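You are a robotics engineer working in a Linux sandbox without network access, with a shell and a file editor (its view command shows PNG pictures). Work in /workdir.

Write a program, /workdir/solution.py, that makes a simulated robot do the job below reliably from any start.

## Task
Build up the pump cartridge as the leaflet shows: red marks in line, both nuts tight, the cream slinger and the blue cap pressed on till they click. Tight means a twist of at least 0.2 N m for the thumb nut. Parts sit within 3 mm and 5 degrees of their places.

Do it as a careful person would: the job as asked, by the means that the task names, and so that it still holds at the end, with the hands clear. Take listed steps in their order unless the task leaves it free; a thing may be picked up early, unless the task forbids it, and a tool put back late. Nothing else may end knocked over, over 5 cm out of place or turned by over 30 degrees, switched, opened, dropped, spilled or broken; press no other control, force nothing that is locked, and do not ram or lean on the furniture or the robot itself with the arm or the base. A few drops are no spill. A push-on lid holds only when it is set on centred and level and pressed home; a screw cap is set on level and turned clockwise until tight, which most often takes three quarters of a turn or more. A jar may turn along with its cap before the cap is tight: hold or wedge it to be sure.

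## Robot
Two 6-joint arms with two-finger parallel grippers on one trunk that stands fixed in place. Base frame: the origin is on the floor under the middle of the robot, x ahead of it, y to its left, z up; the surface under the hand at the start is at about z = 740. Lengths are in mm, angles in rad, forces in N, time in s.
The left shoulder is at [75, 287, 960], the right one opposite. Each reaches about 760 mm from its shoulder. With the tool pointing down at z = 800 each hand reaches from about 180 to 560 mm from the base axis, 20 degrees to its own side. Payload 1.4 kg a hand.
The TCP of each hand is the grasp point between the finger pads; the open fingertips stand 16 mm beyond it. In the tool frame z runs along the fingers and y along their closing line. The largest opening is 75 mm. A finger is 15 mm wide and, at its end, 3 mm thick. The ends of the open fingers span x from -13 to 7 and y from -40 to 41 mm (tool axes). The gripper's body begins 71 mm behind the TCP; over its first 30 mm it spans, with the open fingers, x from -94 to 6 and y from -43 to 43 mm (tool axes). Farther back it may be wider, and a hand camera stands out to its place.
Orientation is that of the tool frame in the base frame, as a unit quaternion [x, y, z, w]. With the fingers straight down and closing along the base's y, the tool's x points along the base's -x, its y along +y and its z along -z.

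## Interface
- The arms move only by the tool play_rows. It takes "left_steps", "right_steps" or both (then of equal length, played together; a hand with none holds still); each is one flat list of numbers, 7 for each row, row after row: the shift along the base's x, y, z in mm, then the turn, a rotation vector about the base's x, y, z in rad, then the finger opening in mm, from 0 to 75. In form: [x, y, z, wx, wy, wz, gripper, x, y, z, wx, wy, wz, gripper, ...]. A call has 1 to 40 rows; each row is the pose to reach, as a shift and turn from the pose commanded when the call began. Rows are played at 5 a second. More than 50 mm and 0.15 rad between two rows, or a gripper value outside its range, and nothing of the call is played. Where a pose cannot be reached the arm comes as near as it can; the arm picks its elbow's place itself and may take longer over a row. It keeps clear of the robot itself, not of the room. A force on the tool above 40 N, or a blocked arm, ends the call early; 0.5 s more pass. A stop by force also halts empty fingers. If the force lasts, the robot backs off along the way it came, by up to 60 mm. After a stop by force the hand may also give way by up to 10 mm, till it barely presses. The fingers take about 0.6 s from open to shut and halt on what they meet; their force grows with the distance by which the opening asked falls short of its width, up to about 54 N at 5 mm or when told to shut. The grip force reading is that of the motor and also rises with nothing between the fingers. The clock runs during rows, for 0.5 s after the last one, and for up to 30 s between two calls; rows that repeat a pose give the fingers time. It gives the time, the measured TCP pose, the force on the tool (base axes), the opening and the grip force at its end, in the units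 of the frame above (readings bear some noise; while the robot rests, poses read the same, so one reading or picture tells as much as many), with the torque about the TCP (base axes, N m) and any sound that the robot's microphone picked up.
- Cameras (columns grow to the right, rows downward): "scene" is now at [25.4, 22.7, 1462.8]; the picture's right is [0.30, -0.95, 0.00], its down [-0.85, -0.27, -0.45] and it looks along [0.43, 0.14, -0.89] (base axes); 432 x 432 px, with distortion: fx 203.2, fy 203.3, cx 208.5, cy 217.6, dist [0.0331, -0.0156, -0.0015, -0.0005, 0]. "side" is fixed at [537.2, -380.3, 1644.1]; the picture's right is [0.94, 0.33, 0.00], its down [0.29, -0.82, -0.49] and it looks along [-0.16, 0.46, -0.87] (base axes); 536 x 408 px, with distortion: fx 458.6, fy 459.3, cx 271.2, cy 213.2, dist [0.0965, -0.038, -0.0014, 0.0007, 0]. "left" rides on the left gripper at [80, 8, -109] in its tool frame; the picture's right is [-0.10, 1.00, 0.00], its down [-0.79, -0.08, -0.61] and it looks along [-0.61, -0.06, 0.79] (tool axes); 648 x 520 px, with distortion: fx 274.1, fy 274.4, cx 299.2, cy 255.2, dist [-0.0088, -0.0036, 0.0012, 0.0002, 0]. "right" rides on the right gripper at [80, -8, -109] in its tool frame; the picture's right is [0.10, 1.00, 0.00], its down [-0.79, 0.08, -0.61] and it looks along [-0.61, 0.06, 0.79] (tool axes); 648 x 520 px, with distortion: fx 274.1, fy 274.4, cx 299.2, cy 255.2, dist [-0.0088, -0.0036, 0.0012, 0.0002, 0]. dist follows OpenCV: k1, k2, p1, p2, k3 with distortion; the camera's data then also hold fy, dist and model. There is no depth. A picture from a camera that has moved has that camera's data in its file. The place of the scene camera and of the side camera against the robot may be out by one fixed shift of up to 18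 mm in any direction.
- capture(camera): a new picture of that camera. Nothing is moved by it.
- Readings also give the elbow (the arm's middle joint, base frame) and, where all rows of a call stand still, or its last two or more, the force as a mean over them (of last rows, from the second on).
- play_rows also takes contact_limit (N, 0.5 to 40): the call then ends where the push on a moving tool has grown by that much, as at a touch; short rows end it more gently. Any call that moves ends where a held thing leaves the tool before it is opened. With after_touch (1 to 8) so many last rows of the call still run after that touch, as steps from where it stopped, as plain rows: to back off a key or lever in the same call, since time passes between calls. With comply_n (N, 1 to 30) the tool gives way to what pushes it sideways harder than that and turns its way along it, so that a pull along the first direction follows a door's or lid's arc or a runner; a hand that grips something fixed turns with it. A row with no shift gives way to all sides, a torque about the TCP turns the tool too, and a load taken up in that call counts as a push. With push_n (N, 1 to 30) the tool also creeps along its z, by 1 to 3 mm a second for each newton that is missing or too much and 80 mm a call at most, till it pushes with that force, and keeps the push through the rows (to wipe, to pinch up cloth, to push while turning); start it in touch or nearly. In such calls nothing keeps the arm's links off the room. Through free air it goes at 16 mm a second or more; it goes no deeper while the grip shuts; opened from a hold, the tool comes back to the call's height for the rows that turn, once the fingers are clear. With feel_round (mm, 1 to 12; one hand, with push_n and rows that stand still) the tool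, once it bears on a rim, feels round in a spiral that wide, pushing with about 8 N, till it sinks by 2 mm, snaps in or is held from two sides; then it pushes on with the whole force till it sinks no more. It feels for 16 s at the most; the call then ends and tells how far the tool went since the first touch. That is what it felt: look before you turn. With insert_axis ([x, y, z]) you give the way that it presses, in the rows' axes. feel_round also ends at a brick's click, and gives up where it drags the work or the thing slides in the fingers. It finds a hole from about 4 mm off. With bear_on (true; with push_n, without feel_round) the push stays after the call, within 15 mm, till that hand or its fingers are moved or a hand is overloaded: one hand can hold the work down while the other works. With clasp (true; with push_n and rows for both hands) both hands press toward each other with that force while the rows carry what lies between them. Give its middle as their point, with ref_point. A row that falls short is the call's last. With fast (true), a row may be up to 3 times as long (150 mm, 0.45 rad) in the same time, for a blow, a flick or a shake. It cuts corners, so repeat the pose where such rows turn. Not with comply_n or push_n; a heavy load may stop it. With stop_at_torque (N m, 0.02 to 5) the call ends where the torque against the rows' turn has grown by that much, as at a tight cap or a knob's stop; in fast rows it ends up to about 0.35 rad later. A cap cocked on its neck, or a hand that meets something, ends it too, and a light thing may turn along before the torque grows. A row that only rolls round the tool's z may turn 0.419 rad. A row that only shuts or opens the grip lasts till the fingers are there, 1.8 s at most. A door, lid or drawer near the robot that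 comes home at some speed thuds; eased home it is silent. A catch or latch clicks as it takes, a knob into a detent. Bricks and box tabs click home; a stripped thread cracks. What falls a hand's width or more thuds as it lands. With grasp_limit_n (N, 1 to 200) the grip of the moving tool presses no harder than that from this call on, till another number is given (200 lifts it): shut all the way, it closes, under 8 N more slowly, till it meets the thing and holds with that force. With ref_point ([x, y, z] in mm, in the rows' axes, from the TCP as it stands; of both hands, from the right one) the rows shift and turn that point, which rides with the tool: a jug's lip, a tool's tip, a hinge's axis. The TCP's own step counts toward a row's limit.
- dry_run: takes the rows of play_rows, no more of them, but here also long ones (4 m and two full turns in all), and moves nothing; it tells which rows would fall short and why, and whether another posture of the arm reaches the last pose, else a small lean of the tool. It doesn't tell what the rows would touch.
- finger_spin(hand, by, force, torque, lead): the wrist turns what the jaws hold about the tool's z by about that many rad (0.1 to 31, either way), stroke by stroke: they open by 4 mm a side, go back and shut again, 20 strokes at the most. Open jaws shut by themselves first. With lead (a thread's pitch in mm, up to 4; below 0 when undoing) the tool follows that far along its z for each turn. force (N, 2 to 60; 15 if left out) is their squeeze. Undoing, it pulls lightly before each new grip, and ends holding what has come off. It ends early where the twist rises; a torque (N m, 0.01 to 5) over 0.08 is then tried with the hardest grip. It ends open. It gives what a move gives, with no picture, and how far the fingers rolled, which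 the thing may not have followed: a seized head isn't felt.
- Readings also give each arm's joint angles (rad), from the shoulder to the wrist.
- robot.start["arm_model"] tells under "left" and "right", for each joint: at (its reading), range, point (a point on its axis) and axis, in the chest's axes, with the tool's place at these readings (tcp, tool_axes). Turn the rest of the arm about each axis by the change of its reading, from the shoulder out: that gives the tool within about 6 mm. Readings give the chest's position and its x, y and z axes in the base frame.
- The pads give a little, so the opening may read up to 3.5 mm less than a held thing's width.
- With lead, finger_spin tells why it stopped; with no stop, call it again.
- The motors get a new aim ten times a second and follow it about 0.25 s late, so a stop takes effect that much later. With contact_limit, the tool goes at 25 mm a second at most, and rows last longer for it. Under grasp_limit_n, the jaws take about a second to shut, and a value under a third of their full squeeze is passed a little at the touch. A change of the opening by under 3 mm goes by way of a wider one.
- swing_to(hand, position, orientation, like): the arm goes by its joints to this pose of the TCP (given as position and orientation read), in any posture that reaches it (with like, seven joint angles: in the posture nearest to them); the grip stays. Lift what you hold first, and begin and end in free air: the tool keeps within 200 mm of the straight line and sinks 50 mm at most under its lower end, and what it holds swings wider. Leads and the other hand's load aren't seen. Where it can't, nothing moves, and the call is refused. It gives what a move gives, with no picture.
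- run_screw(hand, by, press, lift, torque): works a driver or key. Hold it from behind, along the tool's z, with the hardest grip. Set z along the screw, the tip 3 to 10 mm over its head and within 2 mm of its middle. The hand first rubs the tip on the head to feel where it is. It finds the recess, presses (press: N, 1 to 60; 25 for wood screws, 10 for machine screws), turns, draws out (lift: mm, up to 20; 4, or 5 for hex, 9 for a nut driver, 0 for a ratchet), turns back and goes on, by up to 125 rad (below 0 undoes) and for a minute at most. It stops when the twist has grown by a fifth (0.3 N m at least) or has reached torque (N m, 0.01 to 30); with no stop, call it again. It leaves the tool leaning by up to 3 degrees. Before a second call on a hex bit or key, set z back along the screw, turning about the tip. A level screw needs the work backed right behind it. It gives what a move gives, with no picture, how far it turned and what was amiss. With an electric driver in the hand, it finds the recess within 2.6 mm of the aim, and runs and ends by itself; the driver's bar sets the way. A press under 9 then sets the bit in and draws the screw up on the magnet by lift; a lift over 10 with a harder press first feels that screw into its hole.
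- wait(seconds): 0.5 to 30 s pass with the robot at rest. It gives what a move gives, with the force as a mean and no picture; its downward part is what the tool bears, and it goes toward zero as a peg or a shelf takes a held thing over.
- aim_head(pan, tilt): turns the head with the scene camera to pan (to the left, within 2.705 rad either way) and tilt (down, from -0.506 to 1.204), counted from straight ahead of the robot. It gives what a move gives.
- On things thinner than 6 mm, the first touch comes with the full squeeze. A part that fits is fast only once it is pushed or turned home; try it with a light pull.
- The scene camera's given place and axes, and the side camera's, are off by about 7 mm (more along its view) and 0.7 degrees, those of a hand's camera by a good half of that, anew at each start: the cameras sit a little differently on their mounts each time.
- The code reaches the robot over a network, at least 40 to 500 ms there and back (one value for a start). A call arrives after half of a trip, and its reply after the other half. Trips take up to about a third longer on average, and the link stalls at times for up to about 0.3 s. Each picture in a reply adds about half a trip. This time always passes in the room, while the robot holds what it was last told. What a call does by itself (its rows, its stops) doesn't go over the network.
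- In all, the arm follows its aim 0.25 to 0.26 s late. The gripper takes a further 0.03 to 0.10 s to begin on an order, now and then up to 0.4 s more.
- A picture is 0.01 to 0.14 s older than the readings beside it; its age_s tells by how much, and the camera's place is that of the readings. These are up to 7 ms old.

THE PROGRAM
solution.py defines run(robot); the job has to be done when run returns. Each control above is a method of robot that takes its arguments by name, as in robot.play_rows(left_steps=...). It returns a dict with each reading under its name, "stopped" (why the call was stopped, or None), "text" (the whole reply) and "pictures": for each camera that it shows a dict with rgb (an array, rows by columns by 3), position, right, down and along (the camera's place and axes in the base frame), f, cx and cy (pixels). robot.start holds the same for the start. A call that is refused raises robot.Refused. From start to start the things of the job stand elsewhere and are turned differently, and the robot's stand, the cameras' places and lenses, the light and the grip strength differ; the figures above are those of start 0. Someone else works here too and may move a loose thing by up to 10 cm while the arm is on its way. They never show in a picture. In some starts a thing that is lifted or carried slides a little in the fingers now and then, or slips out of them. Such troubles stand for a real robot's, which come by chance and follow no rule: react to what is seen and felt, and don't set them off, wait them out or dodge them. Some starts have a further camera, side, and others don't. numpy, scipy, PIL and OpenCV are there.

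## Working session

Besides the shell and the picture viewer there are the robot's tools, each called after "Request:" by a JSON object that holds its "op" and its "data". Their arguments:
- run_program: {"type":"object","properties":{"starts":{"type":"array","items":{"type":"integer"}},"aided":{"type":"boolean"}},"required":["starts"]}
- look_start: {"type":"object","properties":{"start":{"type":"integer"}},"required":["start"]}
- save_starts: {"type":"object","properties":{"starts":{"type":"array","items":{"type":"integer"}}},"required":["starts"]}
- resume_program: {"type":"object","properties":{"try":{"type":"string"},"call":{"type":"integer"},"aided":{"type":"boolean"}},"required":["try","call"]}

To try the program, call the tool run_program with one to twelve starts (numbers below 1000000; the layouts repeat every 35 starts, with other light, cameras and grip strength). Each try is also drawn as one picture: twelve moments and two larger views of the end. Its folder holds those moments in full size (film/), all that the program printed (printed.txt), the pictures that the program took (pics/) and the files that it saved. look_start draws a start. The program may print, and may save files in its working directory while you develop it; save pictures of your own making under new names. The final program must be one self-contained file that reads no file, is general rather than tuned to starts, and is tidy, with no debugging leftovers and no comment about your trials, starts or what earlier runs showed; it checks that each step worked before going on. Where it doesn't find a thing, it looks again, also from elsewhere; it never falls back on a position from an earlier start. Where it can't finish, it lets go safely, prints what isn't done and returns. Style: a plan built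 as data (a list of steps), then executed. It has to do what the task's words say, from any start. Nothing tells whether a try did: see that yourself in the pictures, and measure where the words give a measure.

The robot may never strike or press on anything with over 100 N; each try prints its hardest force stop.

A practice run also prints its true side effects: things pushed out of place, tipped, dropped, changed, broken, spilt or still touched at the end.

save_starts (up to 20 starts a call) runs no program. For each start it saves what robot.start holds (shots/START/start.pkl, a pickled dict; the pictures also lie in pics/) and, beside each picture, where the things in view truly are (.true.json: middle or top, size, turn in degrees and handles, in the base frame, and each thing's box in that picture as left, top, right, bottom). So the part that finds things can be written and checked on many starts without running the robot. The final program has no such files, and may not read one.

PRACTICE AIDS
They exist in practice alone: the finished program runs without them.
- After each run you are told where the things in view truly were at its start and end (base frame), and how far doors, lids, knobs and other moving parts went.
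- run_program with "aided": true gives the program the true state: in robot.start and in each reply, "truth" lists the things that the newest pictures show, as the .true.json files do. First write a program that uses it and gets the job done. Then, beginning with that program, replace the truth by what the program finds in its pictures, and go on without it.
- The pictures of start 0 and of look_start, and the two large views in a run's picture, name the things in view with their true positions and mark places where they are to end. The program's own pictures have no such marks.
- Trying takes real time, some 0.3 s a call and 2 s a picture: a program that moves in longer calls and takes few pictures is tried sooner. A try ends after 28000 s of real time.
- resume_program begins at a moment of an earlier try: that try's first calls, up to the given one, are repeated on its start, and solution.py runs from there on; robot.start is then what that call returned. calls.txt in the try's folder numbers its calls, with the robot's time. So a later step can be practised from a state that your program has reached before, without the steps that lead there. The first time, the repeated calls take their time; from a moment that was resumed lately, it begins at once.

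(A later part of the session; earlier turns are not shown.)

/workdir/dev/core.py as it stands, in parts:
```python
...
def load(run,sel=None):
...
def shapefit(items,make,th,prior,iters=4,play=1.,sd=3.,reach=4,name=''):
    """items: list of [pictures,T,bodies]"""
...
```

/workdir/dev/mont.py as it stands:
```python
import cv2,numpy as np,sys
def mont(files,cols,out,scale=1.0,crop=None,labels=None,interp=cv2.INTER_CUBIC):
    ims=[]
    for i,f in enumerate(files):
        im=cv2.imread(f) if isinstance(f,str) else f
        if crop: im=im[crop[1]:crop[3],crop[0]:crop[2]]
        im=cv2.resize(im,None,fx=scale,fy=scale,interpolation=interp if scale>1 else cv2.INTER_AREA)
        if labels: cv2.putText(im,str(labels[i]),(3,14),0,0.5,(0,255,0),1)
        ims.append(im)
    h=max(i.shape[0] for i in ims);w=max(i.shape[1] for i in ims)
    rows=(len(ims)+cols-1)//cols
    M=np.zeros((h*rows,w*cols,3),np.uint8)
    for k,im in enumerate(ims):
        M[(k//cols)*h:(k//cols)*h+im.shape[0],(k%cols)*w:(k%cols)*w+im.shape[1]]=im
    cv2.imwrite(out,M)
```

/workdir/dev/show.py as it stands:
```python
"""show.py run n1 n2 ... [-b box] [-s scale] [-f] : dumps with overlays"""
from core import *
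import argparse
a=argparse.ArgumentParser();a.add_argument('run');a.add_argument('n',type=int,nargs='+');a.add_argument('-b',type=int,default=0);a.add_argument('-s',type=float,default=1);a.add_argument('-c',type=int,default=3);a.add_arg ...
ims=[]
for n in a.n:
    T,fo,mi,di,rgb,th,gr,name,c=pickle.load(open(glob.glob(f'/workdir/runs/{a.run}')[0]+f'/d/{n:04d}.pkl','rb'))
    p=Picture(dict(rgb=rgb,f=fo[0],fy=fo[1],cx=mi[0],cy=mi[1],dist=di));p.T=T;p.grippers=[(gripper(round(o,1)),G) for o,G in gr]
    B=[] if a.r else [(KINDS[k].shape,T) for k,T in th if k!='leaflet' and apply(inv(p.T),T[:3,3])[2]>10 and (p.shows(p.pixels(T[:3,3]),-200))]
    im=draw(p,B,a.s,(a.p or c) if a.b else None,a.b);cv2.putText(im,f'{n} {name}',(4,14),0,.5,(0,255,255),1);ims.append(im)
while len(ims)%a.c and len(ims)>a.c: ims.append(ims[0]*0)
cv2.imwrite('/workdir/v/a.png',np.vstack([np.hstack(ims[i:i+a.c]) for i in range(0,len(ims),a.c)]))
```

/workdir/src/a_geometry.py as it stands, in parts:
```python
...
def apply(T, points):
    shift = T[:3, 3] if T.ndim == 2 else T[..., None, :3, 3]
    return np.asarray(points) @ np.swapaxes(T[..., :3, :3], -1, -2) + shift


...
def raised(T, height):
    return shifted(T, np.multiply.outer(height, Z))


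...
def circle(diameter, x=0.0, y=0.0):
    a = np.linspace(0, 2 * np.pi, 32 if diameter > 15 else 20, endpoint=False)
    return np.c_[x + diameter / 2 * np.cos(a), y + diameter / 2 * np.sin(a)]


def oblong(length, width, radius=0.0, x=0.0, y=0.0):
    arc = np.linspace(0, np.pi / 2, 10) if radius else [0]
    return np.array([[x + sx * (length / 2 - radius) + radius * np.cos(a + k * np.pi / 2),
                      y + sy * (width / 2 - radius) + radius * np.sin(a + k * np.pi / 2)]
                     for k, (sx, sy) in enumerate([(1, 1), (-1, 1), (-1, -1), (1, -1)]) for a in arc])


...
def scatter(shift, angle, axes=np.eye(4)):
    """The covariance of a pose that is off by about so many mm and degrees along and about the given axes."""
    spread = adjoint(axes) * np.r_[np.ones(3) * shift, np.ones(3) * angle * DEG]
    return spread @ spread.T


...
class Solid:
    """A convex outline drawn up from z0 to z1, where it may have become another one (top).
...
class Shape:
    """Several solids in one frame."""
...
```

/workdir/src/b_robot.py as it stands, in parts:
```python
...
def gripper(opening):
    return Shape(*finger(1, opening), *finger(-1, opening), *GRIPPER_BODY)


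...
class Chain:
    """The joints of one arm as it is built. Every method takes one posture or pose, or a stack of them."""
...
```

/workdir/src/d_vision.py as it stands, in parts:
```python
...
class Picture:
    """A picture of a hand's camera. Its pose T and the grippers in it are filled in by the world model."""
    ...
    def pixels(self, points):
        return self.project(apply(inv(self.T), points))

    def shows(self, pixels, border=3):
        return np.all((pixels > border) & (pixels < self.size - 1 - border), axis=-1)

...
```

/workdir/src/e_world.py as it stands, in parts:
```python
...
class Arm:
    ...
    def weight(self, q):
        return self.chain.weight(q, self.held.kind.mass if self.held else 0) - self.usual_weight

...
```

```bash
cd /workdir; grep -v 'tray\|see . stand' runs/020*/log.txt | cut -c1-200
```

```text
  69 Fitter.choose_grip dowel pin at [ 367. -104.  746.] cost 0.00 left w=6.0 lean=0 [1.6s]
  69 Fitter.choose_grip dowel pin at [ 365. -159.  746.] cost 0.41 left w=6.0 lean=15 [0.8s]
  70    settle l [ 0.03 -0.39  0.79] bias [-0.   0.1 -0.2  0.1 -0.2  0.7]
  71    see l dowel pin q=0.55 n=98 d=186 [ 0.5  0.4 -1.1  2.1 -2.4 -0.1]
  72    settle l [-0.26  0.76  0.29] bias [ 0.1 -0.1 -0.3  0.3 -0.6  1.3]
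  73    see l dowel pin q=0.51 n=108 d=163 [ 0.4  0.5 -0.6  1.5 -1.6  0. ]
  74    settle l [-0.19 -0.29 -0.06] bias [ 0.1 -0.  -0.3  0.2 -0.8  0.9]
  75 close_on 4.6 of 6.0 [0.0s]
  78    see l dowel pin q=0.71 n=59 d=147 [ 0.1  1.9  0.1  4.4 -0.2  0. ]
  79    settle l [ 0.79  0.01 -0.18] bias [-0.1 -0.  -0.2  0.4 -1.   0.3]
  82    see r dowel pin q=0.70 n=43 d=265 [-0.  -0.1  0.5  0.2  0.  -0. ]
  82    see l dowel pin q=0.37 n=60 d=146 [ 0.   0.1  0.   0.4 -0.   0. ]
  84    tap 12 [-0. -0.  0.] [-0.9   0.61  0.  ] [-0.74  0.13  5.48]
  85    lowered [-0.52  0.31  1.52]
  89    see l dowel pin q=0.24 n=72 d=236 [ 0.  0.  0. -0.  0.  0.]
  90    see r dowel pin q=0.56 n=44 d=272 [-0.1 -0.1  1.2  0.3 -0.4 -0. ]
  90    FITTED dowel pin [-0.14 -0.05  1.17] [([27.6, 16.7], 22.0, 149, 0)]
  90 ==== checkpoint 1 real 121s cpu 4s
  90 Fitter.choose_grip dowel pin at [ 365. -159.  746.] cost 0.41 left w=6.0 lean=15 [1.5s]
  92    settle l [0.51 0.14 0.59] bias [-0.2 -0.1 -0.4  0.1 -0.2  0.5]
  93    see l dowel pin q=0.30 n=90 d=186 [-0.2 -1.  -0.1 -0.2  0.5  0.1]
  94    settle l [-0.55  0.91 -1.06] bias [-0.1 -0.3 -0.1 -0.1 -0.2  0.8]
  95    see l dowel pin q=0.37 n=106 d=161 [ 1.2 -0.8  0.2 -1.7 -2.6  0.1]
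  96    settle l [ 0.32 -0.44  0.67] bias [-0.2 -0.2 -0.3 -0.  -0.5  0.6]
  97 close_on 4.5 of 6.0 [0.0s]
 100    see l dowel pin q=0.55 n=41 d=148 [-0.2 -0.3 -0.1  0.  -0.1  0. ]
 101    settle l [-0.73  0.56 -0.89] bias [ 0.  -0.3 -0.  -0.6 -0.6  0.3]
 104    see r dowel pin q=0.52 n=131 d=197 [-1.3  0.1 -2.5 -0.1  0.4 -0. ]
 104    see l dowel pin q=0.45 n=28 d=149 [ 0.  -0.   0.   0.1  0.   0. ]
 106    tap 12 [-0. -0.  0.] [-0.74  0.3   0.  ] [-0.1   1.02  5.79]
 107    lowered [0.15 0.57 2.37]
 111    see l dowel pin q=0.30 n=67 d=240 [-0.3 -0.  -0.6 -0.1 -0.3  0. ]
 112    see r dowel pin q=0.56 n=123 d=201 [ 0.4  0.2  0.5  0.1 -0.1 -0. ]
 112    FITTED dowel pin [ 0.06  0.16 -0.06] [([27.6, 16.7], 22.0, 149, 0), ([-27.5, 17.5], 22.0, -80, 0)]
 112 ==== checkpoint 2 real 167s cpu 7s
 112 Fitter.choose_grip thick stator ring at [266. 304. 755.] cost 0.00 left w=60.0 lean=1 [0.2s]
 113    settle l [ 0.49 -0.4   0.22] bias [-0.1 -0.2 -0.1 -0.1 -0.8  0.2]
 114    see l thick stator ring q=0.62 n=988 d=179 [-1.7 -1.5 -0.6 -0.   0.1 -0.5]
 115    settle l [ 0.59 -0.72 -0.05] bias [-0.2 -0.  -0.1  0.  -0.1  0.2]
 116    see l thick stator ring q=0.58 n=1125 d=154 [ 0.1 -0.1 -0.  -0.1  0.1 -0. ]
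 117    settle l [0.16 0.47 0.1 ] bias [-0.3 -0.2 -0.1  0.3 -0.1  0.4]
 118 close_on 59.7 of 60.0 [0.0s]
 122    see l thick stator ring q=0.59 n=1108 d=139 [ 0.2 -0.   0.7 -0.1  0.4 -0. ]
 123    settle l [ 1.15  0.49 -7.24] bias [-0.5 -0.3  4.7 -4.2 -0.8  0.9]
 126    see r thick stator ring q=0.66 n=946 d=179 [-0.4 -1.1 -1.8  0.2 -0.4  0.1]
 126    see l thick stator ring q=0.59 n=1111 d=139 [-0.  -0.   0.1 -0.1  0.1 -0. ]
 128    tap 75.5 [-0. -0.  0.] [-0.29  1.16  0.  ] [ 0.2   1.86 65.55]
 130    tap 14 [-0. -0.  0.] [-1.27  2.08  0.  ] [-0.65  2.47  6.12]
 131    lowered [-0.24  1.8   0.77]
 135    see l thick stator ring q=0.56 n=766 d=228 [-0.8  0.8  0.3 -0.4 -0.3  0.1]
 136    see r thick stator ring q=0.66 n=878 d=217 [-0.1  0.   0.1  0.1  0.4 -0.1]
 136    FITTED thick stator ring [-0.65  0.98  0.21] [([-0.3, 1.0], 34.0, 0, 0)]
 136 ==== checkpoint 3 real 218s cpu 9s
 136 Fitter.choose_grip tall rotor at [580. 517. 740.] cost 0.84 left w=8.0 lean=23 [0.2s]
 137    settle l [-0.21 -0.56  3.12] bias [-0.5 -0.1  2.6 -3.2 -1.6  0.9]
 138    see l tall rotor q=0.53 n=507 d=201 [-0.1 -2.9 -2.  -0.   0.1 -0.8]
 139    settle l [-0.37 -0.47 -0.07] bias [-0.4 -0.   2.6 -2.2 -2.   0.7]
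 140    see l tall rotor q=0.55 n=612 d=167 [ 0.1 -0.1 -0.3  0.   0.   0. ]
 141    settle l [-1.81 -0.29 -0.58] bias [ 0.6  0.1  2.7 -1.2 -3.3  0.5]
 142 close_on 7.6 of 8.0 [0.0s]
 146    see l tall rotor q=0.63 n=457 d=151 [ 0.5  1.5 -0.3  2.2 -0.9  0.6]
 147    settle l [-0.77  2.23 -1.28] bias [ 0.8 -1.4  3.2 -4.9 -5.8 -0.2]
 150    see r thick stator ring q=0.63 n=707 d=202 [ 0.  -0.1 -0.1 -0.1 -0.   0.1]
 150    see r tall rotor q=0.47 n=572 d=180 [ 0.6 -0.3 -0.9 -0.8  0.1 -0.4]
 150    see l thick stator ring q=0.52 n=895 d=173 [ 0.1  0.3  0.1 -0.   0.  -0.1]
 150    see l tall rotor q=0.51 n=458 d=151 [-0.   0.  -0.   0.1 -0.   0.1]
 152    tap 22 [-0. -0.  0.] [0.08 1.46 0.  ] [-0.14  0.54 21.39]
 154    tap 22 [-0.  -0.3  0. ] [-0.99  0.69  0.  ] [-0.75  0.7  21.3 ]
 156    tap 22 [ 0.3 -0.3  0. ] [-2.27  2.81  0.  ] [-2.64  3.85 15.71]
 158    tap 10.5 [-0. -0.  0.] [-0.97  1.29  0.  ] [-0.52  1.84  3.97]
 159    lowered [0.02 1.64 0.81]
 163    see l tall rotor q=0.55 n=466 d=206 [ 0.  -0.2 -1.3  0.4  0.2 -0.7]
 164    see r tall rotor q=0.43 n=477 d=199 [ 0.4  0.7  0.9 -0.  -0.  -0.2]
 164    FITTED tall rotor [ 0.46  0.36 -0.33] [([0.0, 0.0], 23.0, -1, 0)]
 164 ==== checkpoint 4 real 289s cpu 10s
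 164 Fitter.choose_grip long vane at [ 303. -102.  749.] cost 1.65 left w=4.0 lean=30 [0.4s]
 164 Fitter.choose_grip long vane at [ 300. -158.  749.] cost 1.65 left w=4.0 lean=30 [0.2s]
 166    settle l [ 1.13 -0.39  2.24] bias [ 0.5 -1.3  1.8 -4.1 -4.4  0.2]
 167    see l long vane q=0.61 n=98 d=184 [ 0.7 -0.3  0.3 -0.1 -0.  -1.8]
 168    settle l [ 1.86 -1.28  2.68] bias [-0.5 -0.9 -0.1 -2.1 -3.9  0.5]
 169    see l long vane q=0.51 n=117 d=157 [ 1.2  0.   0.8  0.2 -0.  -0.6]
 170    settle l [0.05 0.01 1.25] bias [-0.5 -0.9 -0.4 -1.8 -3.7  0.4]
 171 close_on 2.7 of 4.0 [0.0s]
 174    see l long vane q=0.50 n=121 d=143 [-0.2  0.2  0.2  0.4  1.  -0.3]
 175    settle l [ 0.27 -0.9   0.36] bias [-0.5 -0.6 -0.5 -1.4 -3.4  0.9]
 178    see r thick stator ring q=0.52 n=702 d=184 [-0.1 -0.2  0.3  0.1 -0.  -0. ]
 178    see r tall rotor q=0.50 n=488 d=180 [-0.3 -0.1  0.3 -0.4  0.  -0. ]
 178    see r long vane q=0.68 n=113 d=162 [ 1.9 -0.1 -0.7 -0.1 -0.   0. ]
 178    see l thick stator ring q=0.29 n=1159 d=145 [ 0.3 -0.1  0.6  0.2 -0.  -0. ]
 178    see l tall rotor q=0.64 n=348 d=143 [ 0.3 -0.1  0.4  0.  -0.1  0. ]
 178    see l long vane q=0.33 n=33 d=145 [-0.   0.   0.  -0.   0.1  0. ]
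 180    tap 21.5 [-0. -0.  0.] [ 1.6  -1.69  0.  ] [ 6.78 -4.87 22.74]
 182    tap 21.5 [-0. -0.  0.] [ 1.42 -1.16  0.  ] [ 7.07 -4.03 22.83]
 184    tap 21.5 [-0. -0.  0.] [ 1.45 -1.25  0.  ] [ 7.01 -4.3  22.68]
 186    tap 21.5 [-0. -0.  0.] [ 0.74 -0.19  0.  ] [ 0.82  0.35 14.85]
 187    lowered [ 0.47  0.36 14.95]
 191    see l long vane q=0.00 n=0 d=199 [ 0.  0. -0. -0.  0.  0.]
 192    see r long vane q=0.52 n=72 d=180 [ 0.2 -0.   0.5  0.4  0.2 -0.1]
 192    FITTED long vane [ 0.21 -0.07  0.47] [([16.7, -0.7], 34.0, -1, 0)]
 192 ==== checkpoint 5 real 362s cpu 12s
 192 Fitter.choose_grip long vane at [ 303. -102.  749.] cost 1.14 left w=4.0 lean=15 [0.4s]
 194    settle l [-0.11  0.07 -0.2 ] bias [-0.5 -0.6 -0.5 -1.8 -2.3  0.4]
 195    see l long vane q=0.62 n=90 d=189 [ 0.5  0.9  0.2  0.  -1.3 -0.4]
 196    settle l [0.88 0.21 0.52] bias [-0.7 -0.7 -0.6 -1.3 -1.7 -0. ]
 197    see l long vane q=0.60 n=102 d=165 [ 0.5  0.1  0.5  0.2  0.1 -0.2]
 198    settle l [ 0.44 -0.12 -0.22] bias [-0.8 -0.7 -0.6 -1.1 -1.6  0. ]
 199 close_on 3.0 of 4.0 [0.0s]
 202    see l long vane q=0.62 n=53 d=150 [-0.2 -0.2 -0.3 -0.3  0.4 -0.2]
 203    settle l [-0.02  0.26 -0.89] bias [-0.8 -0.7 -0.3 -1.5 -1.5 -0.7]
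 206    see r thick stator ring q=0.58 n=775 d=240 [ 0.2 -0.  -0.3 -0.   0.  -0. ]
 206    see r tall rotor q=0.54 n=389 d=237 [-0.1  0.   0.  -0.1 -0.   0.1]
 206    see r long vane q=0.64 n=107 d=228 [ 1.9 -0.1  0.1 -0.1 -2.   0.5]
 206    see l thick stator ring q=0.50 n=753 d=179 [ 0.1 -0.2  0.3 -0.   0.1 -0. ]
 206    see l tall rotor q=0.65 n=169 d=177 [ 0.1  0.1 -0.2 -0.  -0.  -0. ]
 206    see l long vane q=0.59 n=29 d=151 [-0.   0.1 -0.   0.1  0.   0. ]
 208    tap 21.5 [-0. -0.  0.] [-1.01  0.4   0.  ] [-2.16  0.33 14.7 ]
 209    lowered [-2.1  -0.18 15.07]
 213    see l long vane q=0.53 n=22 d=218 [-0.1  0.4 -0.5 -0.4 -0.1  0.1]
 214    see r long vane q=0.64 n=61 d=241 [0.9 0.1 0.5 0.2 0.6 0.1]
 214    FITTED long vane [ 0.92  0.26 -0.07] [([-17.5, -0.5], 34.0, -1, 0), ([16.7, -0.7], 34.0, -1, 0)]
 214 ==== checkpoint 6 real 418s cpu 14s
 214 Fitter.choose_grip middle plate at [433. 535. 750.] cost 8.84 left w=60.0 lean=33 [0.3s]
 215    settle l [-0.2  -1.83 -0.49] bias [-0.8  0.2 -0.2 -2.  -1.7 -0.2]
 216    see l middle plate q=0.65 n=619 d=185 [-2.3 -2.3 -0.2  0.2  0.6 -0.5]
 217    settle l [-0.22 -0.67 -0.52] bias [-0.7  0.4 -0.1 -1.  -1.2  0.3]
 218    see l middle plate q=0.62 n=685 d=159 [-0.3  0.1  0.1  0.1  0.   0. ]
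 219    settle l [-0.7  -0.8  -0.93] bias [-0.5  0.6  0.2  0.4 -1.  -0.1]
 220 close_on 59.7 of 60.0 [0.0s]
 224    settle l [ -3.06   4.65 -15.8 ] bias [  1.6  -3.1   5.  -23.6 -25.    8.2]
 225    see l middle plate q=0.68 n=706 d=142 [ 0.4  0.  -0.1 -0.5 -0.3  0. ]
 226    settle r [-0.76  0.12 -1.01] bias [ 0.2 -0.   0.3  0.5 -0.5  0.3]
 227    see r middle plate q=0.62 n=627 d=193 [-0.5  2.   1.2  0.1  0.2  0.1]
 228    settle r [ 0.01 -0.02 -0.17] bias [ 0.2 -0.   0.3  0.9 -1.1 -0. ]
 229    see r middle plate q=0.57 n=684 d=169 [-0.1  0.1  0.3 -0.1 -0.  -0.1]
 230    settle r [ 0.05  0.07 -0.34] bias [ 0.2 -0.1  0.4  1.3 -1.8  0.3]
 231 close_on 59.6 of 60.0 [0.0s]
 234 pass_on  [0.5s]
 237    see r middle plate q=0.73 n=738 d=153 [-0.1  0.  -0.2 -0.3  0.4  0. ]
 238    settle r [-2.09 -1.54 -7.01] bias [  1.6   0.6   5.2   1.6 -17.2  -0.6]
 241    see l thick stator ring q=0.58 n=792 d=219 [ 0.1 -0.3  0.4  0.2 -0.1 -0.2]
 241    see l middle plate q=0.63 n=801 d=183 [-1.7  0.7 -0.9 -0.4 -0.3  0.1]
 241    see r thick stator ring q=0.22 n=173 d=217 [ 0.  0.  0. -0. -0.  0.]
 241    see r middle plate q=0.62 n=738 d=153 [ 0.   0.   0.1  0.1 -0.   0. ]
 243    tap 53.5 [-0. -0.  0.] [-1.82  0.03  0.  ] [-2.21  0.24 38.61]
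 244    lowered [ 0.1  -0.04  1.03]
 248    see l middle plate q=0.62 n=772 d=209 [-0.8  0.1  0.2  0.2  0.  -0. ]
 249    see r middle plate q=0.72 n=530 d=225 [ 0.8  0.4  0.3 -0.  -0.1 -0. ]
 249    FITTED middle plate [-0.17  0.61  0.8 ] [([0.0, 0.0], 56.0, -180, 0)]
 249 ==== checkpoint 7 real 615s cpu 16s
 249 Fitter.choose_grip thin stator ring at [277. 513. 753.] cost 0.16 left w=60.0 lean=13 [0.1s]
 250    settle l [ 1.78 -3.65  4.87] bias [ 0.8 -0.3  1.1 -2.7 -4.3  6.6]
 251    see l thin stator ring q=0.61 n=903 d=182 [-1.  -0.1  0.3  0.1 -0.3  0.4]
 252    settle l [ 0.4  -1.35  0.49] bias [ 0.7  0.2  1.  -1.6 -3.7  5.6]
 253    see l thin stator ring q=0.58 n=1006 d=156 [-0.   0.   0.3  0.1  0.1 -0.1]
 254    settle l [ 0.93 -0.76  0.85] bias [ 0.5  0.4  0.8 -1.9 -2.6  4.1]
 255 close_on 59.8 of 60.0 [0.0s]
 259    see l thin stator ring q=0.60 n=997 d=142 [ 0.7 -0.1 -0.2 -0.4  0.1 -0.6]
 260    settle l [ 1.8   1.45 -5.04] bias [-0.4 -0.1  4.9 -3.2 -2.2  3.4]
 263    see r middle plate q=0.80 n=41 d=231 [-0.1 -0.9 -1.2 -0.2  0.  -0. ]
 263    see r thin stator ring q=0.61 n=601 d=215 [ 0.4  0.4 -0.9  0.1 -0.5  0.2]
 263    see l middle plate q=0.45 n=374 d=192 [-0.1  0.1 -0.6 -0.2  0.2 -0.1]
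 263    see l thin stator ring q=0.56 n=995 d=142 [-0.  -0.   0.1 -0.   0.1  0. ]
 265    tap 43.5 [-0. -0.  0.] [-0.35  1.02  0.  ] [ 0.14  1.51 35.69]
 266    lowered [0.84 0.7  0.8 ]
 270    see l thin stator ring q=0.53 n=754 d=202 [ 0.7  0.1  0.3 -0.2  0.2  0.3]
 271    see r thin stator ring q=0.70 n=278 d=227 [-0.3 -0.   0.3  0.1  0.  -0.1]
 271    FITTED thin stator ring [0.36 0.03 0.73] [([0.0, 0.0], 66.0, 0, 0)]
 271 ==== checkpoint 8 real 736s cpu 17s
 271 Fitter.choose_grip short rotor at [498. 408. 755.] cost 0.01 left w=12.0 lean=1 [0.3s]
 272    settle l [0.65 0.25 6.15] bias [-0.5 -0.2  0.1 -2.4 -0.9  2.8]
 273    see l short rotor q=0.56 n=483 d=196 [ 1.8 -0.7 -0.3  0.  -0.1 -0.1]
 274    settle l [ 0.29 -0.31  0.55] bias [-0.6 -0.1 -0.1 -1.8  0.1  2. ]
 275    see l short rotor q=0.55 n=537 d=166 [-0.  -0.1 -0.3  0.  -0.   0. ]
 276    settle l [-0.35 -0.45 -0.64] bias [-0.5 -0.   0.1 -1.6  0.1  2.3]
 277 close_on 11.1 of 12.0 [0.0s]
 281    see l short rotor q=0.60 n=444 d=149 [ 0.1 -0.4 -0.6 -0.2 -0.3 -0.1]
 282    settle l [-0.07 -0.3  -2.89] bias [-0.5  0.1  2.1 -0.9 -4.9  2.4]
 285    see r thin stator ring q=0.55 n=473 d=287 [-1.   0.2  0.6 -0.  -0.1  0. ]
 285    see r tall rotor q=0.01 n=16 d=305 [-0. -0. -0.  0. -0.  0.]
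 285    see r short rotor q=0.52 n=450 d=267 [-0.   0.  -1.  -0.1  0.3 -0.4]
 285    see l thin stator ring q=0.57 n=772 d=177 [ 0.1  0.5 -0.4 -0.  -0.  -0. ]
 285    see l tall rotor q=0.00 n=0 d=200 [ 0.  0. -0.  0. -0.  0.]
 285    see l short rotor q=0.58 n=444 d=149 [ 0.  -0.1 -0.1  0.1 -0.   0.1]
 287    tap 16 [-0. -0.  0.] [-0.7 -0.2  0. ] [-0.36 -0.11 16.04]
 289    tap 16 [ 0.6 -0.   0. ] [ 0.52 -0.3   0.  ] [ 1.15 -0.12 16.2 ]
 291    tap 16 [-0.   0.9  0. ] [-0.63  1.48  0.  ] [-0.97  1.26 10.  ]
 293    tap 9.5 [-0. -0.  0.] [-0.91  1.75  0.  ] [-0.83  1.1   3.06]
 294    lowered [-1.27  0.12  0.04]
 298    see l short rotor q=0.63 n=416 d=187 [-0.7 -0.3 -2.2 -0.1 -0.7  0.3]
 299    see r short rotor q=0.56 n=377 d=280 [-0.   0.9  1.9 -0.2  0.3 -0.3]
 299    FITTED short rotor [-0.57  0.63 -0.31] [([-1.0, -0.3], 66.0, -1, 0)]
 299 ==== checkpoint 9 real 923s cpu 19s
 299 Fitter.choose_grip short vane at [ 229. -188.  740.] cost 5.85 right w=4.0 lean=22 [0.9s]
 299 Fitter.choose_grip short vane at [ 624. -184.  740.] cost 6.04 right w=4.0 lean=30 [0.6s]
 300    settle r [0.65 0.94 5.  ] bias [ 1.5  0.5  1.4  1.3 -4.3 -0.1]
 301    see r short vane q=0.26 n=82 d=190 [-0.  0.  0.  0. -0. -0.]
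Traceback (most recent call last):
  File "/workdir/dev/harness.py", line 64, in run
    try: main(Spy(robot))
         ~~~~^^^^^^^^^^^^
  File "/workdir/dev/x1.py", line 4, in main
    f.fit(st);checkpoint(f,k+1)
    ~~~~~^^^^
  File "/workdir/src/m_job.py", line 187, in fit
    arm, grip = self.fetch(step)
                ~~~~~~~~~~^^^^^^
  File "/workdir/src/m_job.py", line 91, in fetch
    pick(arm, part, grip)
    ~~~~^^^^^^^^^^^^^^^^^
  File "/workdir/src/k_handle.py", line 55, in pick
    reach_for(arm, thing, grip)
    ~~~~~~~~~^^^^^^^^^^^^^^^^^^
  File "/workdir/src/k_handle.py", line 37, in reach_for
    raise Trouble(f"the {thing.kind.name} is not where it was")
core.Trouble: the short vane is not where it was
 301 end real 936s cpu 20s
```

```bash
cd /workdir; for d in runs/013_*; do echo $d $(stat -c %y $(ls -tr $d/*.png $d/*/*.png $d/*.pkl| head -1) | cut -c12-19) $(stat -c %y $d/log.pkl | cut -c12-19); done; cd dev; python - <<'E'
from core import *
import re
C=pickle.load(open('/workdir/runs/020_start0/calls.pkl','rb'))
S={int(l.split()[0]) for l in open('/workdir/runs/020_start0/log.txt') if ' settle ' in l}
for n,h,cmd,q,F,M,goal,held in C:
    ch=Chain(1 if h=='left' else -1)
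    if n in S and held: print(n,h[0],held[:12],F,((q-cmd)*1000).round(1),(ch.weight(q,1)-ch.weight(q,0)))
E
```

```text
runs/013_start117 00:00:00 13:46:28
runs/013_start118 00:00:00 13:46:43
runs/013_start119 00:00:00 13:46:22
runs/013_start120 00:00:00 13:46:29
runs/013_start121 00:00:00 13:46:25
runs/013_start122 00:00:00 13:46:47
runs/013_start123 00:00:00 13:46:44
runs/013_start124 00:00:00 13:46:43
runs/013_start125 00:00:00 13:46:00
runs/013_start126 00:00:00 13:46:02
runs/013_start127 00:00:00 13:45:55
runs/013_start128 00:00:00 13:45:55
79 l dowel pin [ 1.8 -1.3  0.2] [-1.2  2.9 -4.6  3.1 -1.1  0.4] [ 0.    3.97  2.29  0.08  0.55 -0.  ]
101 l dowel pin [ 0.9  0.1 -0.2] [-0.6 -0.4  3.9 -1.8  2.1  0.4] [ 0.    3.38  1.69 -0.45  0.76 -0.  ]
123 l thick stator [-1.1  0.4 -5.9] [ -0.6  31.2   8.  -19.9   7.8  -2.6] [ 0.    3.8   2.03 -0.41  0.06  0.01]
147 l tall rotor [-1.   1.4 -3.3] [-1.8 13.5  5.5  3.7  6.1  0.6] [0.   3.82 2.42 0.14 0.31 0.  ]
175 l long vane [-0.4  0.3  0. ] [-1.9  1.3 -6.4  7.  -3.2 -3. ] [ 0.    4.02  2.94  0.88 -0.2   0.01]
203 l long vane [-0.6 -1.1  0.1] [-2.6  3.  -3.2  2.7  1.3 -0.1] [ 0.    3.66  2.43  0.23 -0.07  0.01]
224 l middle plate [ 0.1 -0.2 -5.1] [ -2.   32.1  14.3  44.3 -36.2  10.9] [ 0.    4.88  3.04  1.13 -0.89  0.34]
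238 r middle plate [-0.3 -0.4 -2.9] [  0.7  14.3  18.5  -2.3 -52.1  -1.2] [ 0.    4.32  2.37  0.23 -1.62 -0.01]
260 l thin stator  [-0.7  0.5 -4. ] [ -1.4  21.8   9.8 -18.7   6.9  -2.5] [ 0.    3.81  2.03 -0.41  0.06  0.01]
282 l short rotor [ 1.4 -1.4 -1.5] [ -2.7  14.3  -3.5   0.4 -10.3  -5.5] [ 0.    3.82  2.22 -0.18 -0.41 -0.  ]
```

View /workdir/runs/020_start0/film.png

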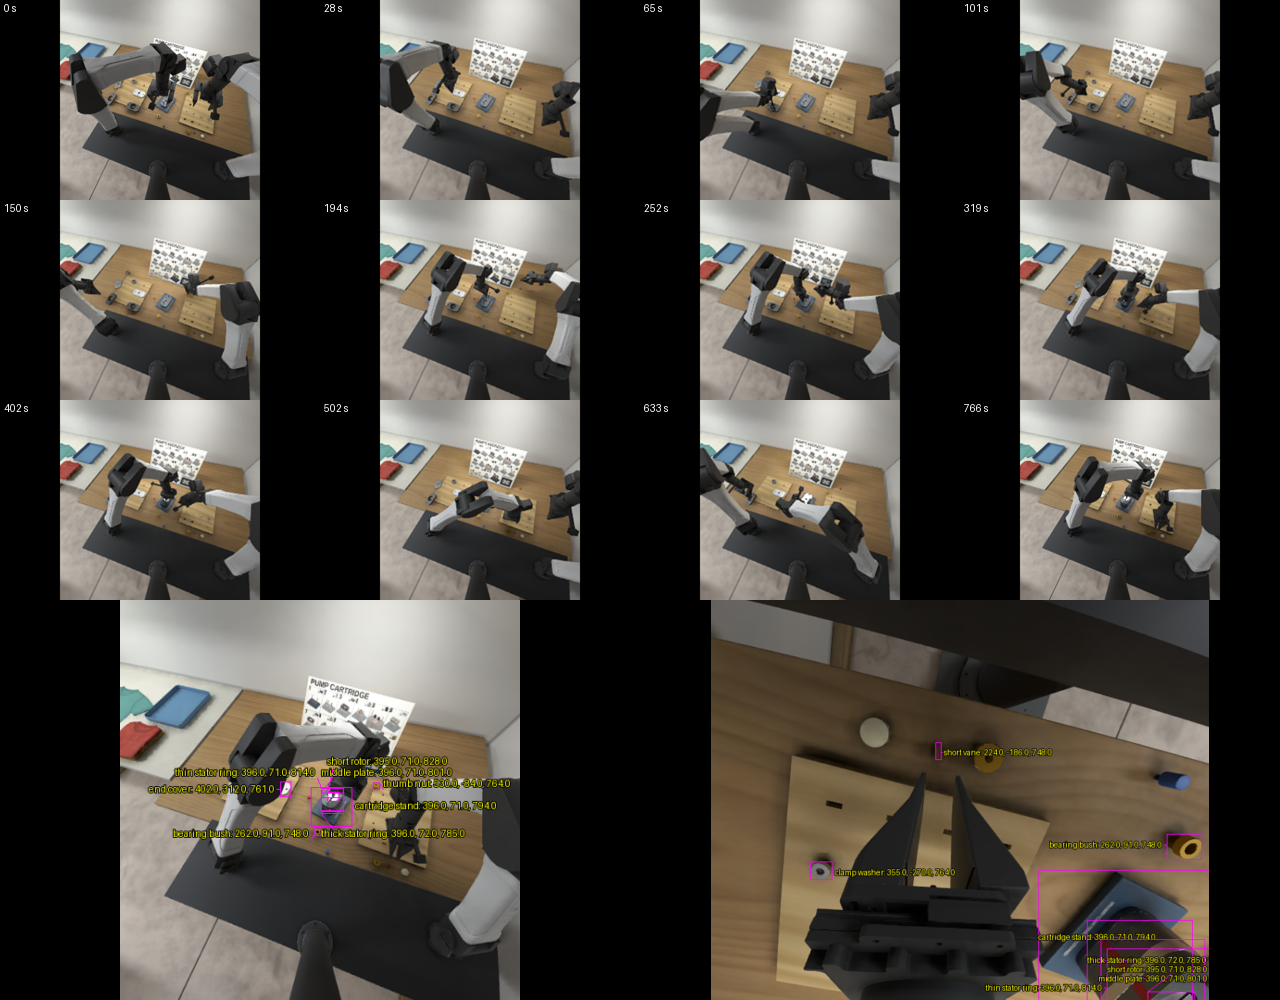

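```bash
cd /workdir/dev; python show.py '016*' 41 43 45 -s 2 -b 240 -r -p 433 535 755; cp ../v/a.png ../v/b.png; python show.py '020*' 240 299 301 -s 4 -b 120 -r; python -c "
import cv2,numpy as np
cv2.imwrite('/workdir/v/a.png',np.vstack([cv2.imread('/workdir/v/b.png'),cv2.imread('/workdir/v/a.png')]))"; ls ../runs/020_start0/d | tr '\n' ' '
```

```text
0071.pkl 0073.pkl 0078.pkl 0081.pkl 0082.pkl 0089.pkl 0090.pkl 0093.pkl 0095.pkl 0100.pkl 0103.pkl 0104.pkl 0111.pkl 0112.pkl 0114.pkl 0116.pkl 0122.pkl 0125.pkl 0126.pkl 0135.pkl 0136.pkl 0138.pkl 0140.pkl 0146.pkl 0149.pkl 0150.pkl 0163.pkl 0164.pkl 0167.pkl 0169.pkl 0174.pkl 0177.pkl 0178.pkl 0191.pkl 0192.pkl 0195.pkl 0197.pkl 0202.pkl 0205.pkl 0206.pkl 0213.pkl 0214.pkl 0216.pkl 0218.pkl 0225.pkl 0227.pkl 0229.pkl 0237.pkl 0240.pkl 0241.pkl 0248.pkl 0249.pkl 0251.pkl 0253.pkl 0259.pkl 0262.pkl 0263.pkl 0270.pkl 0271.pkl 0273.pkl 0275.pkl 0281.pkl 0284.pkl 0285.pkl 0298.pkl 0299.pkl 0301.pkl 
```

View /workdir/v/a.png

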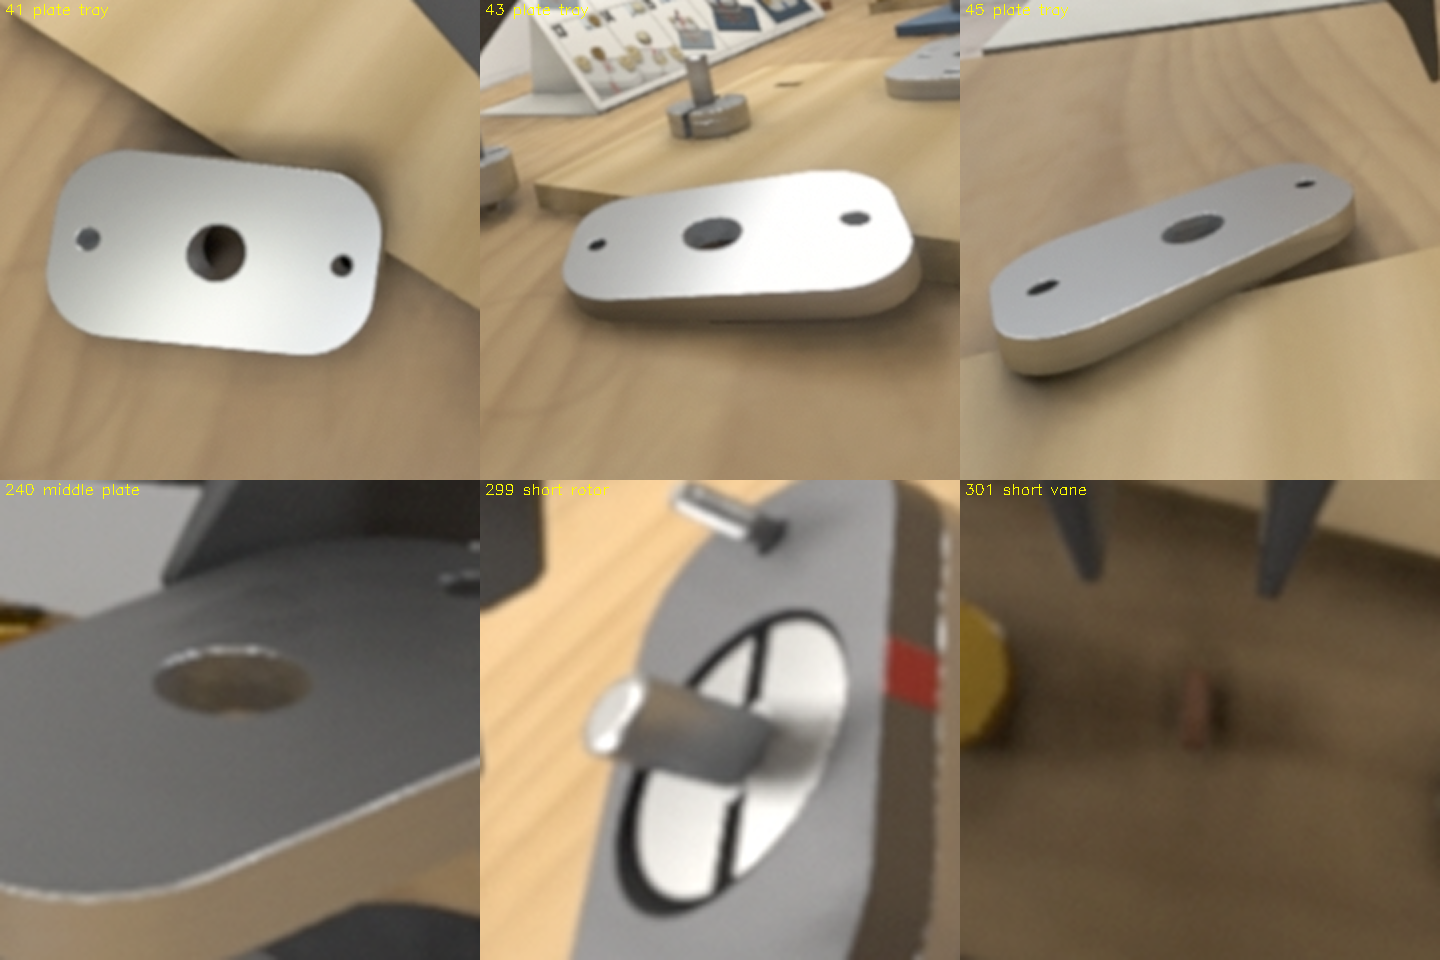

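```bash
cd /workdir; ls runs/003_start0 runs/003_start0/pics runs/004_start0/pics runs/016_start0/pics | head -60 | tr '\n' ' '; cd dev; python - <<'E'
from core import *
best=[]
for f in glob.glob('/workdir/runs/0[12][056]_start0/d/*.pkl'):
    T,fo,mi,di,rgb,th,gr,name,c=pickle.load(open(f,'rb'))
    L=dict(th)['leaflet'];p=Picture(dict(rgb=rgb,f=fo[0],fy=fo[1],cx=mi[0],cy=mi[1],dist=di));p.T=T
    C=apply(L,[[-85,-210,0],[-85,210,0],[66,210,262],[66,-210,262]]);u=p.pixels(C)
    if p.shows(u,-60).all() and (apply(inv(T),C)[:,2]>0).all(): best.append((cv2.contourArea(np.float32(u)),f))
print(sorted(best)[-3:])
E
```

```text
runs/003_start0: calls.txt film film.png pics printed.txt solution.py  runs/003_start0/pics: 000_left.json 000_left.png 000_right.json 000_right.png 000_scene.json 000_scene.png 000_side.json 000_side.png 003_left.json 003_left.png 006_left.json 006_left.png 008_left.json 008_left.png 011_left.json 011_left.png 013_left.json 013_left.png 015_left.json 015_left.png 018_left.json 018_left.png  runs/004_start0/pics: 000_left.json 000_left.png 000_right.json 000_right.png 000_scene.json 000_scene.png 000_side.json 000_side.png 004_left.json 004_left.png 006_left.json 006_left.png 007_left.json 007_left.png 011_left.json 011_left.png 013_left.json 013_left.png 016_left.json 016_left.png 018_left.json 018_left.png 020_left.json 020_left.png 022_left.json 022_left.png 025_left.json [(72317.21436877386, '/workdir/runs/020_start0/d/0178.pkl'), (75870.2519830293, '/workdir/runs/020_start0/d/0213.pkl'), (86250.19443204324, '/workdir/runs/020_start0/d/0206.pkl')]
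```

```bash
cd /workdir; python -c "
import cv2,numpy as np,glob
F=[f for f in sorted(glob.glob('runs/004_start0/pics/*_left.png')) if '000_' not in f];print(len(F))
I=[cv2.resize(cv2.imread(f)[::-1,::-1],None,fx=.4,fy=.4) for f in F[:12]]
for i,f in zip(I,F): cv2.putText(i,f[-12:-9],(3,14),0,.5,(0,0,255))
while len(I)%6: I.append(I[0]*0)
cv2.imwrite('v/a.png',np.vstack([np.hstack(I[k:k+6]) for k in range(0,len(I),6)]))"
```

```text
44
```

View /workdir/v/a.png

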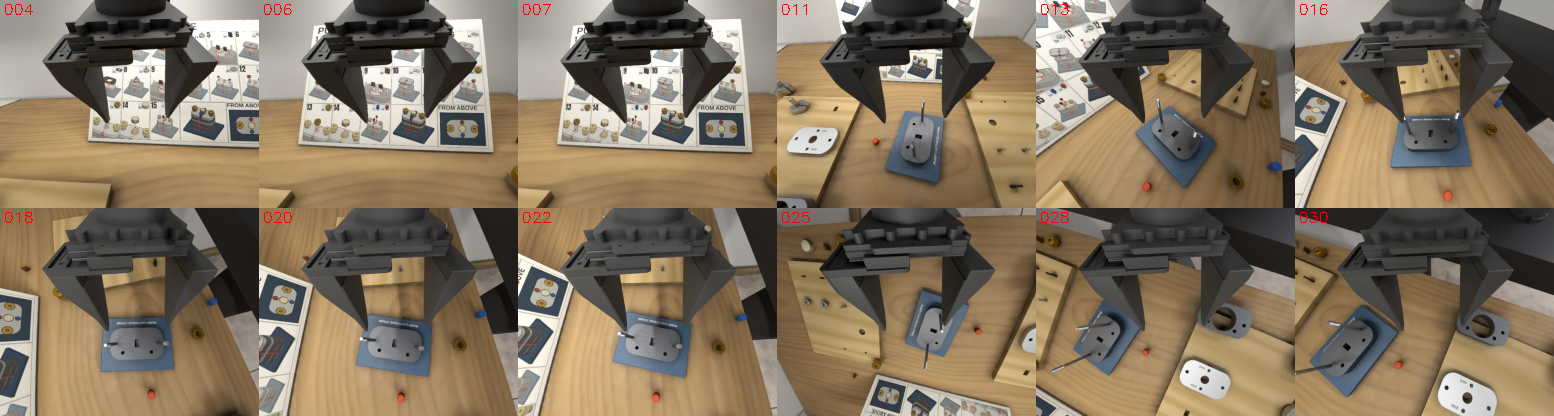

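```bash
cd /workdir; python -c "
import cv2,numpy as np,glob
i=cv2.imread('runs/004_start0/pics/007_left.png')[::-1,::-1]
cv2.imwrite('v/a.png',cv2.resize(i[170:385,100:590],None,fx=3.1,fy=3.1,interpolation=cv2.INTER_CUBIC))"
```

```text
(no output)
```

View /workdir/v/a.png

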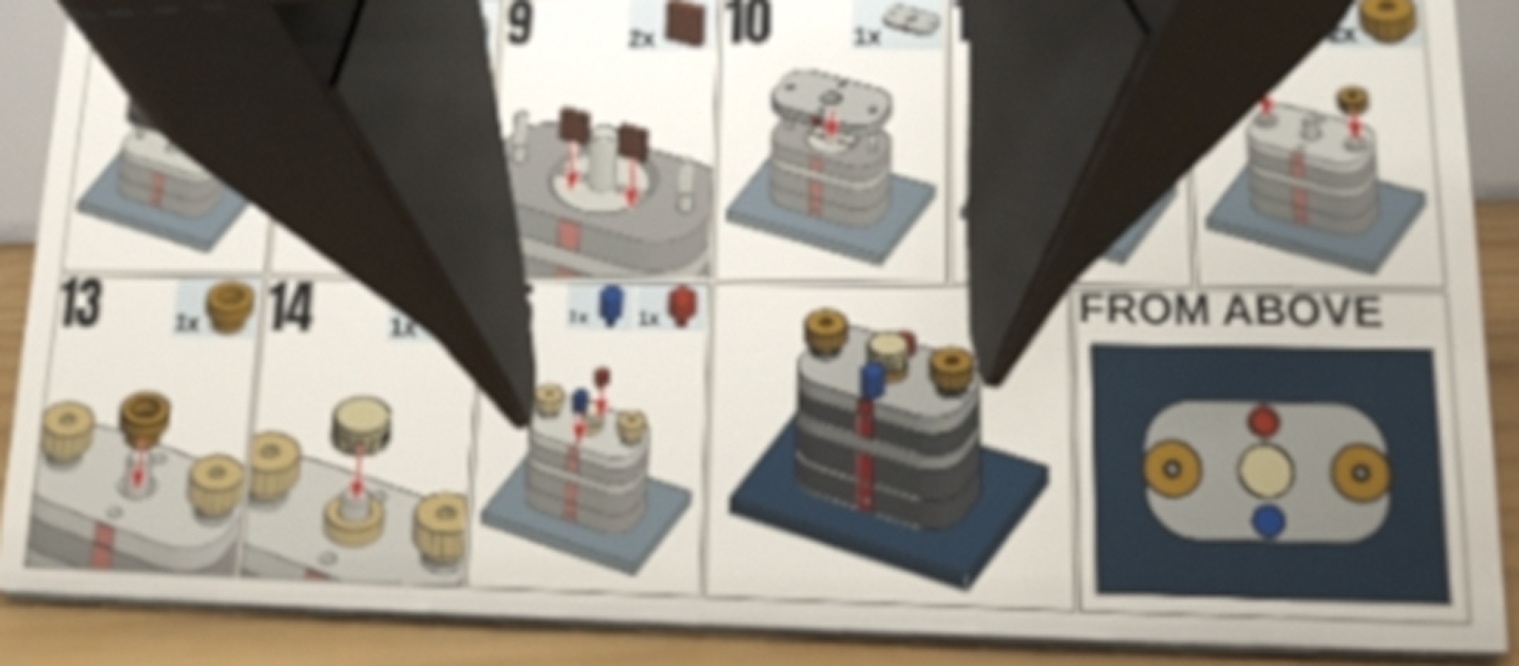

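```bash
cd /workdir/dev; cat >> core.py <<'E'
def dump(run,n):
    T,fo,mi,di,rgb,th,gr,name,c=pickle.load(open(glob.glob(f'/workdir/runs/{run}')[0]+f'/d/{n:04d}.pkl','rb'))
    p=Picture(dict(rgb=rgb,f=fo[0],fy=fo[1],cx=mi[0],cy=mi[1],dist=di));p.T=T;p.grippers=[(gripper(round(o,1)),G) for o,G in gr];p.things=th
    return p
E
python - <<'E'
from core import *
P=[dump('020*',n) for n in (78,81,82,89,90,100,103,104,111,112)]+[dump('016*',n) for n in (78,81,82,86)]
def mk(t):
    return Shape(Solid(oblong(t[0],t[1]),t[2],t[3],soft=.01),Solid(oblong(104,60,t[4]),t[3],34,pits=[oblong(t[8],t[9]),*[circle(t[10],s*t[11],t[12]) for s in(1,-1)]],soft=.01),*[Solid(circle(t[5],s*t[6]),34,t[7],soft=.01) for s in(1,-1)])
items=[[[p],raised(dict(p.things)['stand'],-1.5),[]] for p in P]
shapefit(items,mk,[149.4,109.4,1,13,21,5.8,40.5,108.5,9.4,15.4,7.1,27.5,17],scatter(2,1),play=.05,iters=5)
E
```

```text
 [150.24 110.2    2.38  13.6   20.63   5.61  40.8  108.77   9.33  15.48   7.15  27.68  17.09] sd [0.06 0.05 0.09 0.04 0.07 0.01 0.02 0.07 0.05 0.08 0.05 0.03 0.04] q 0.57 0.49 14
```

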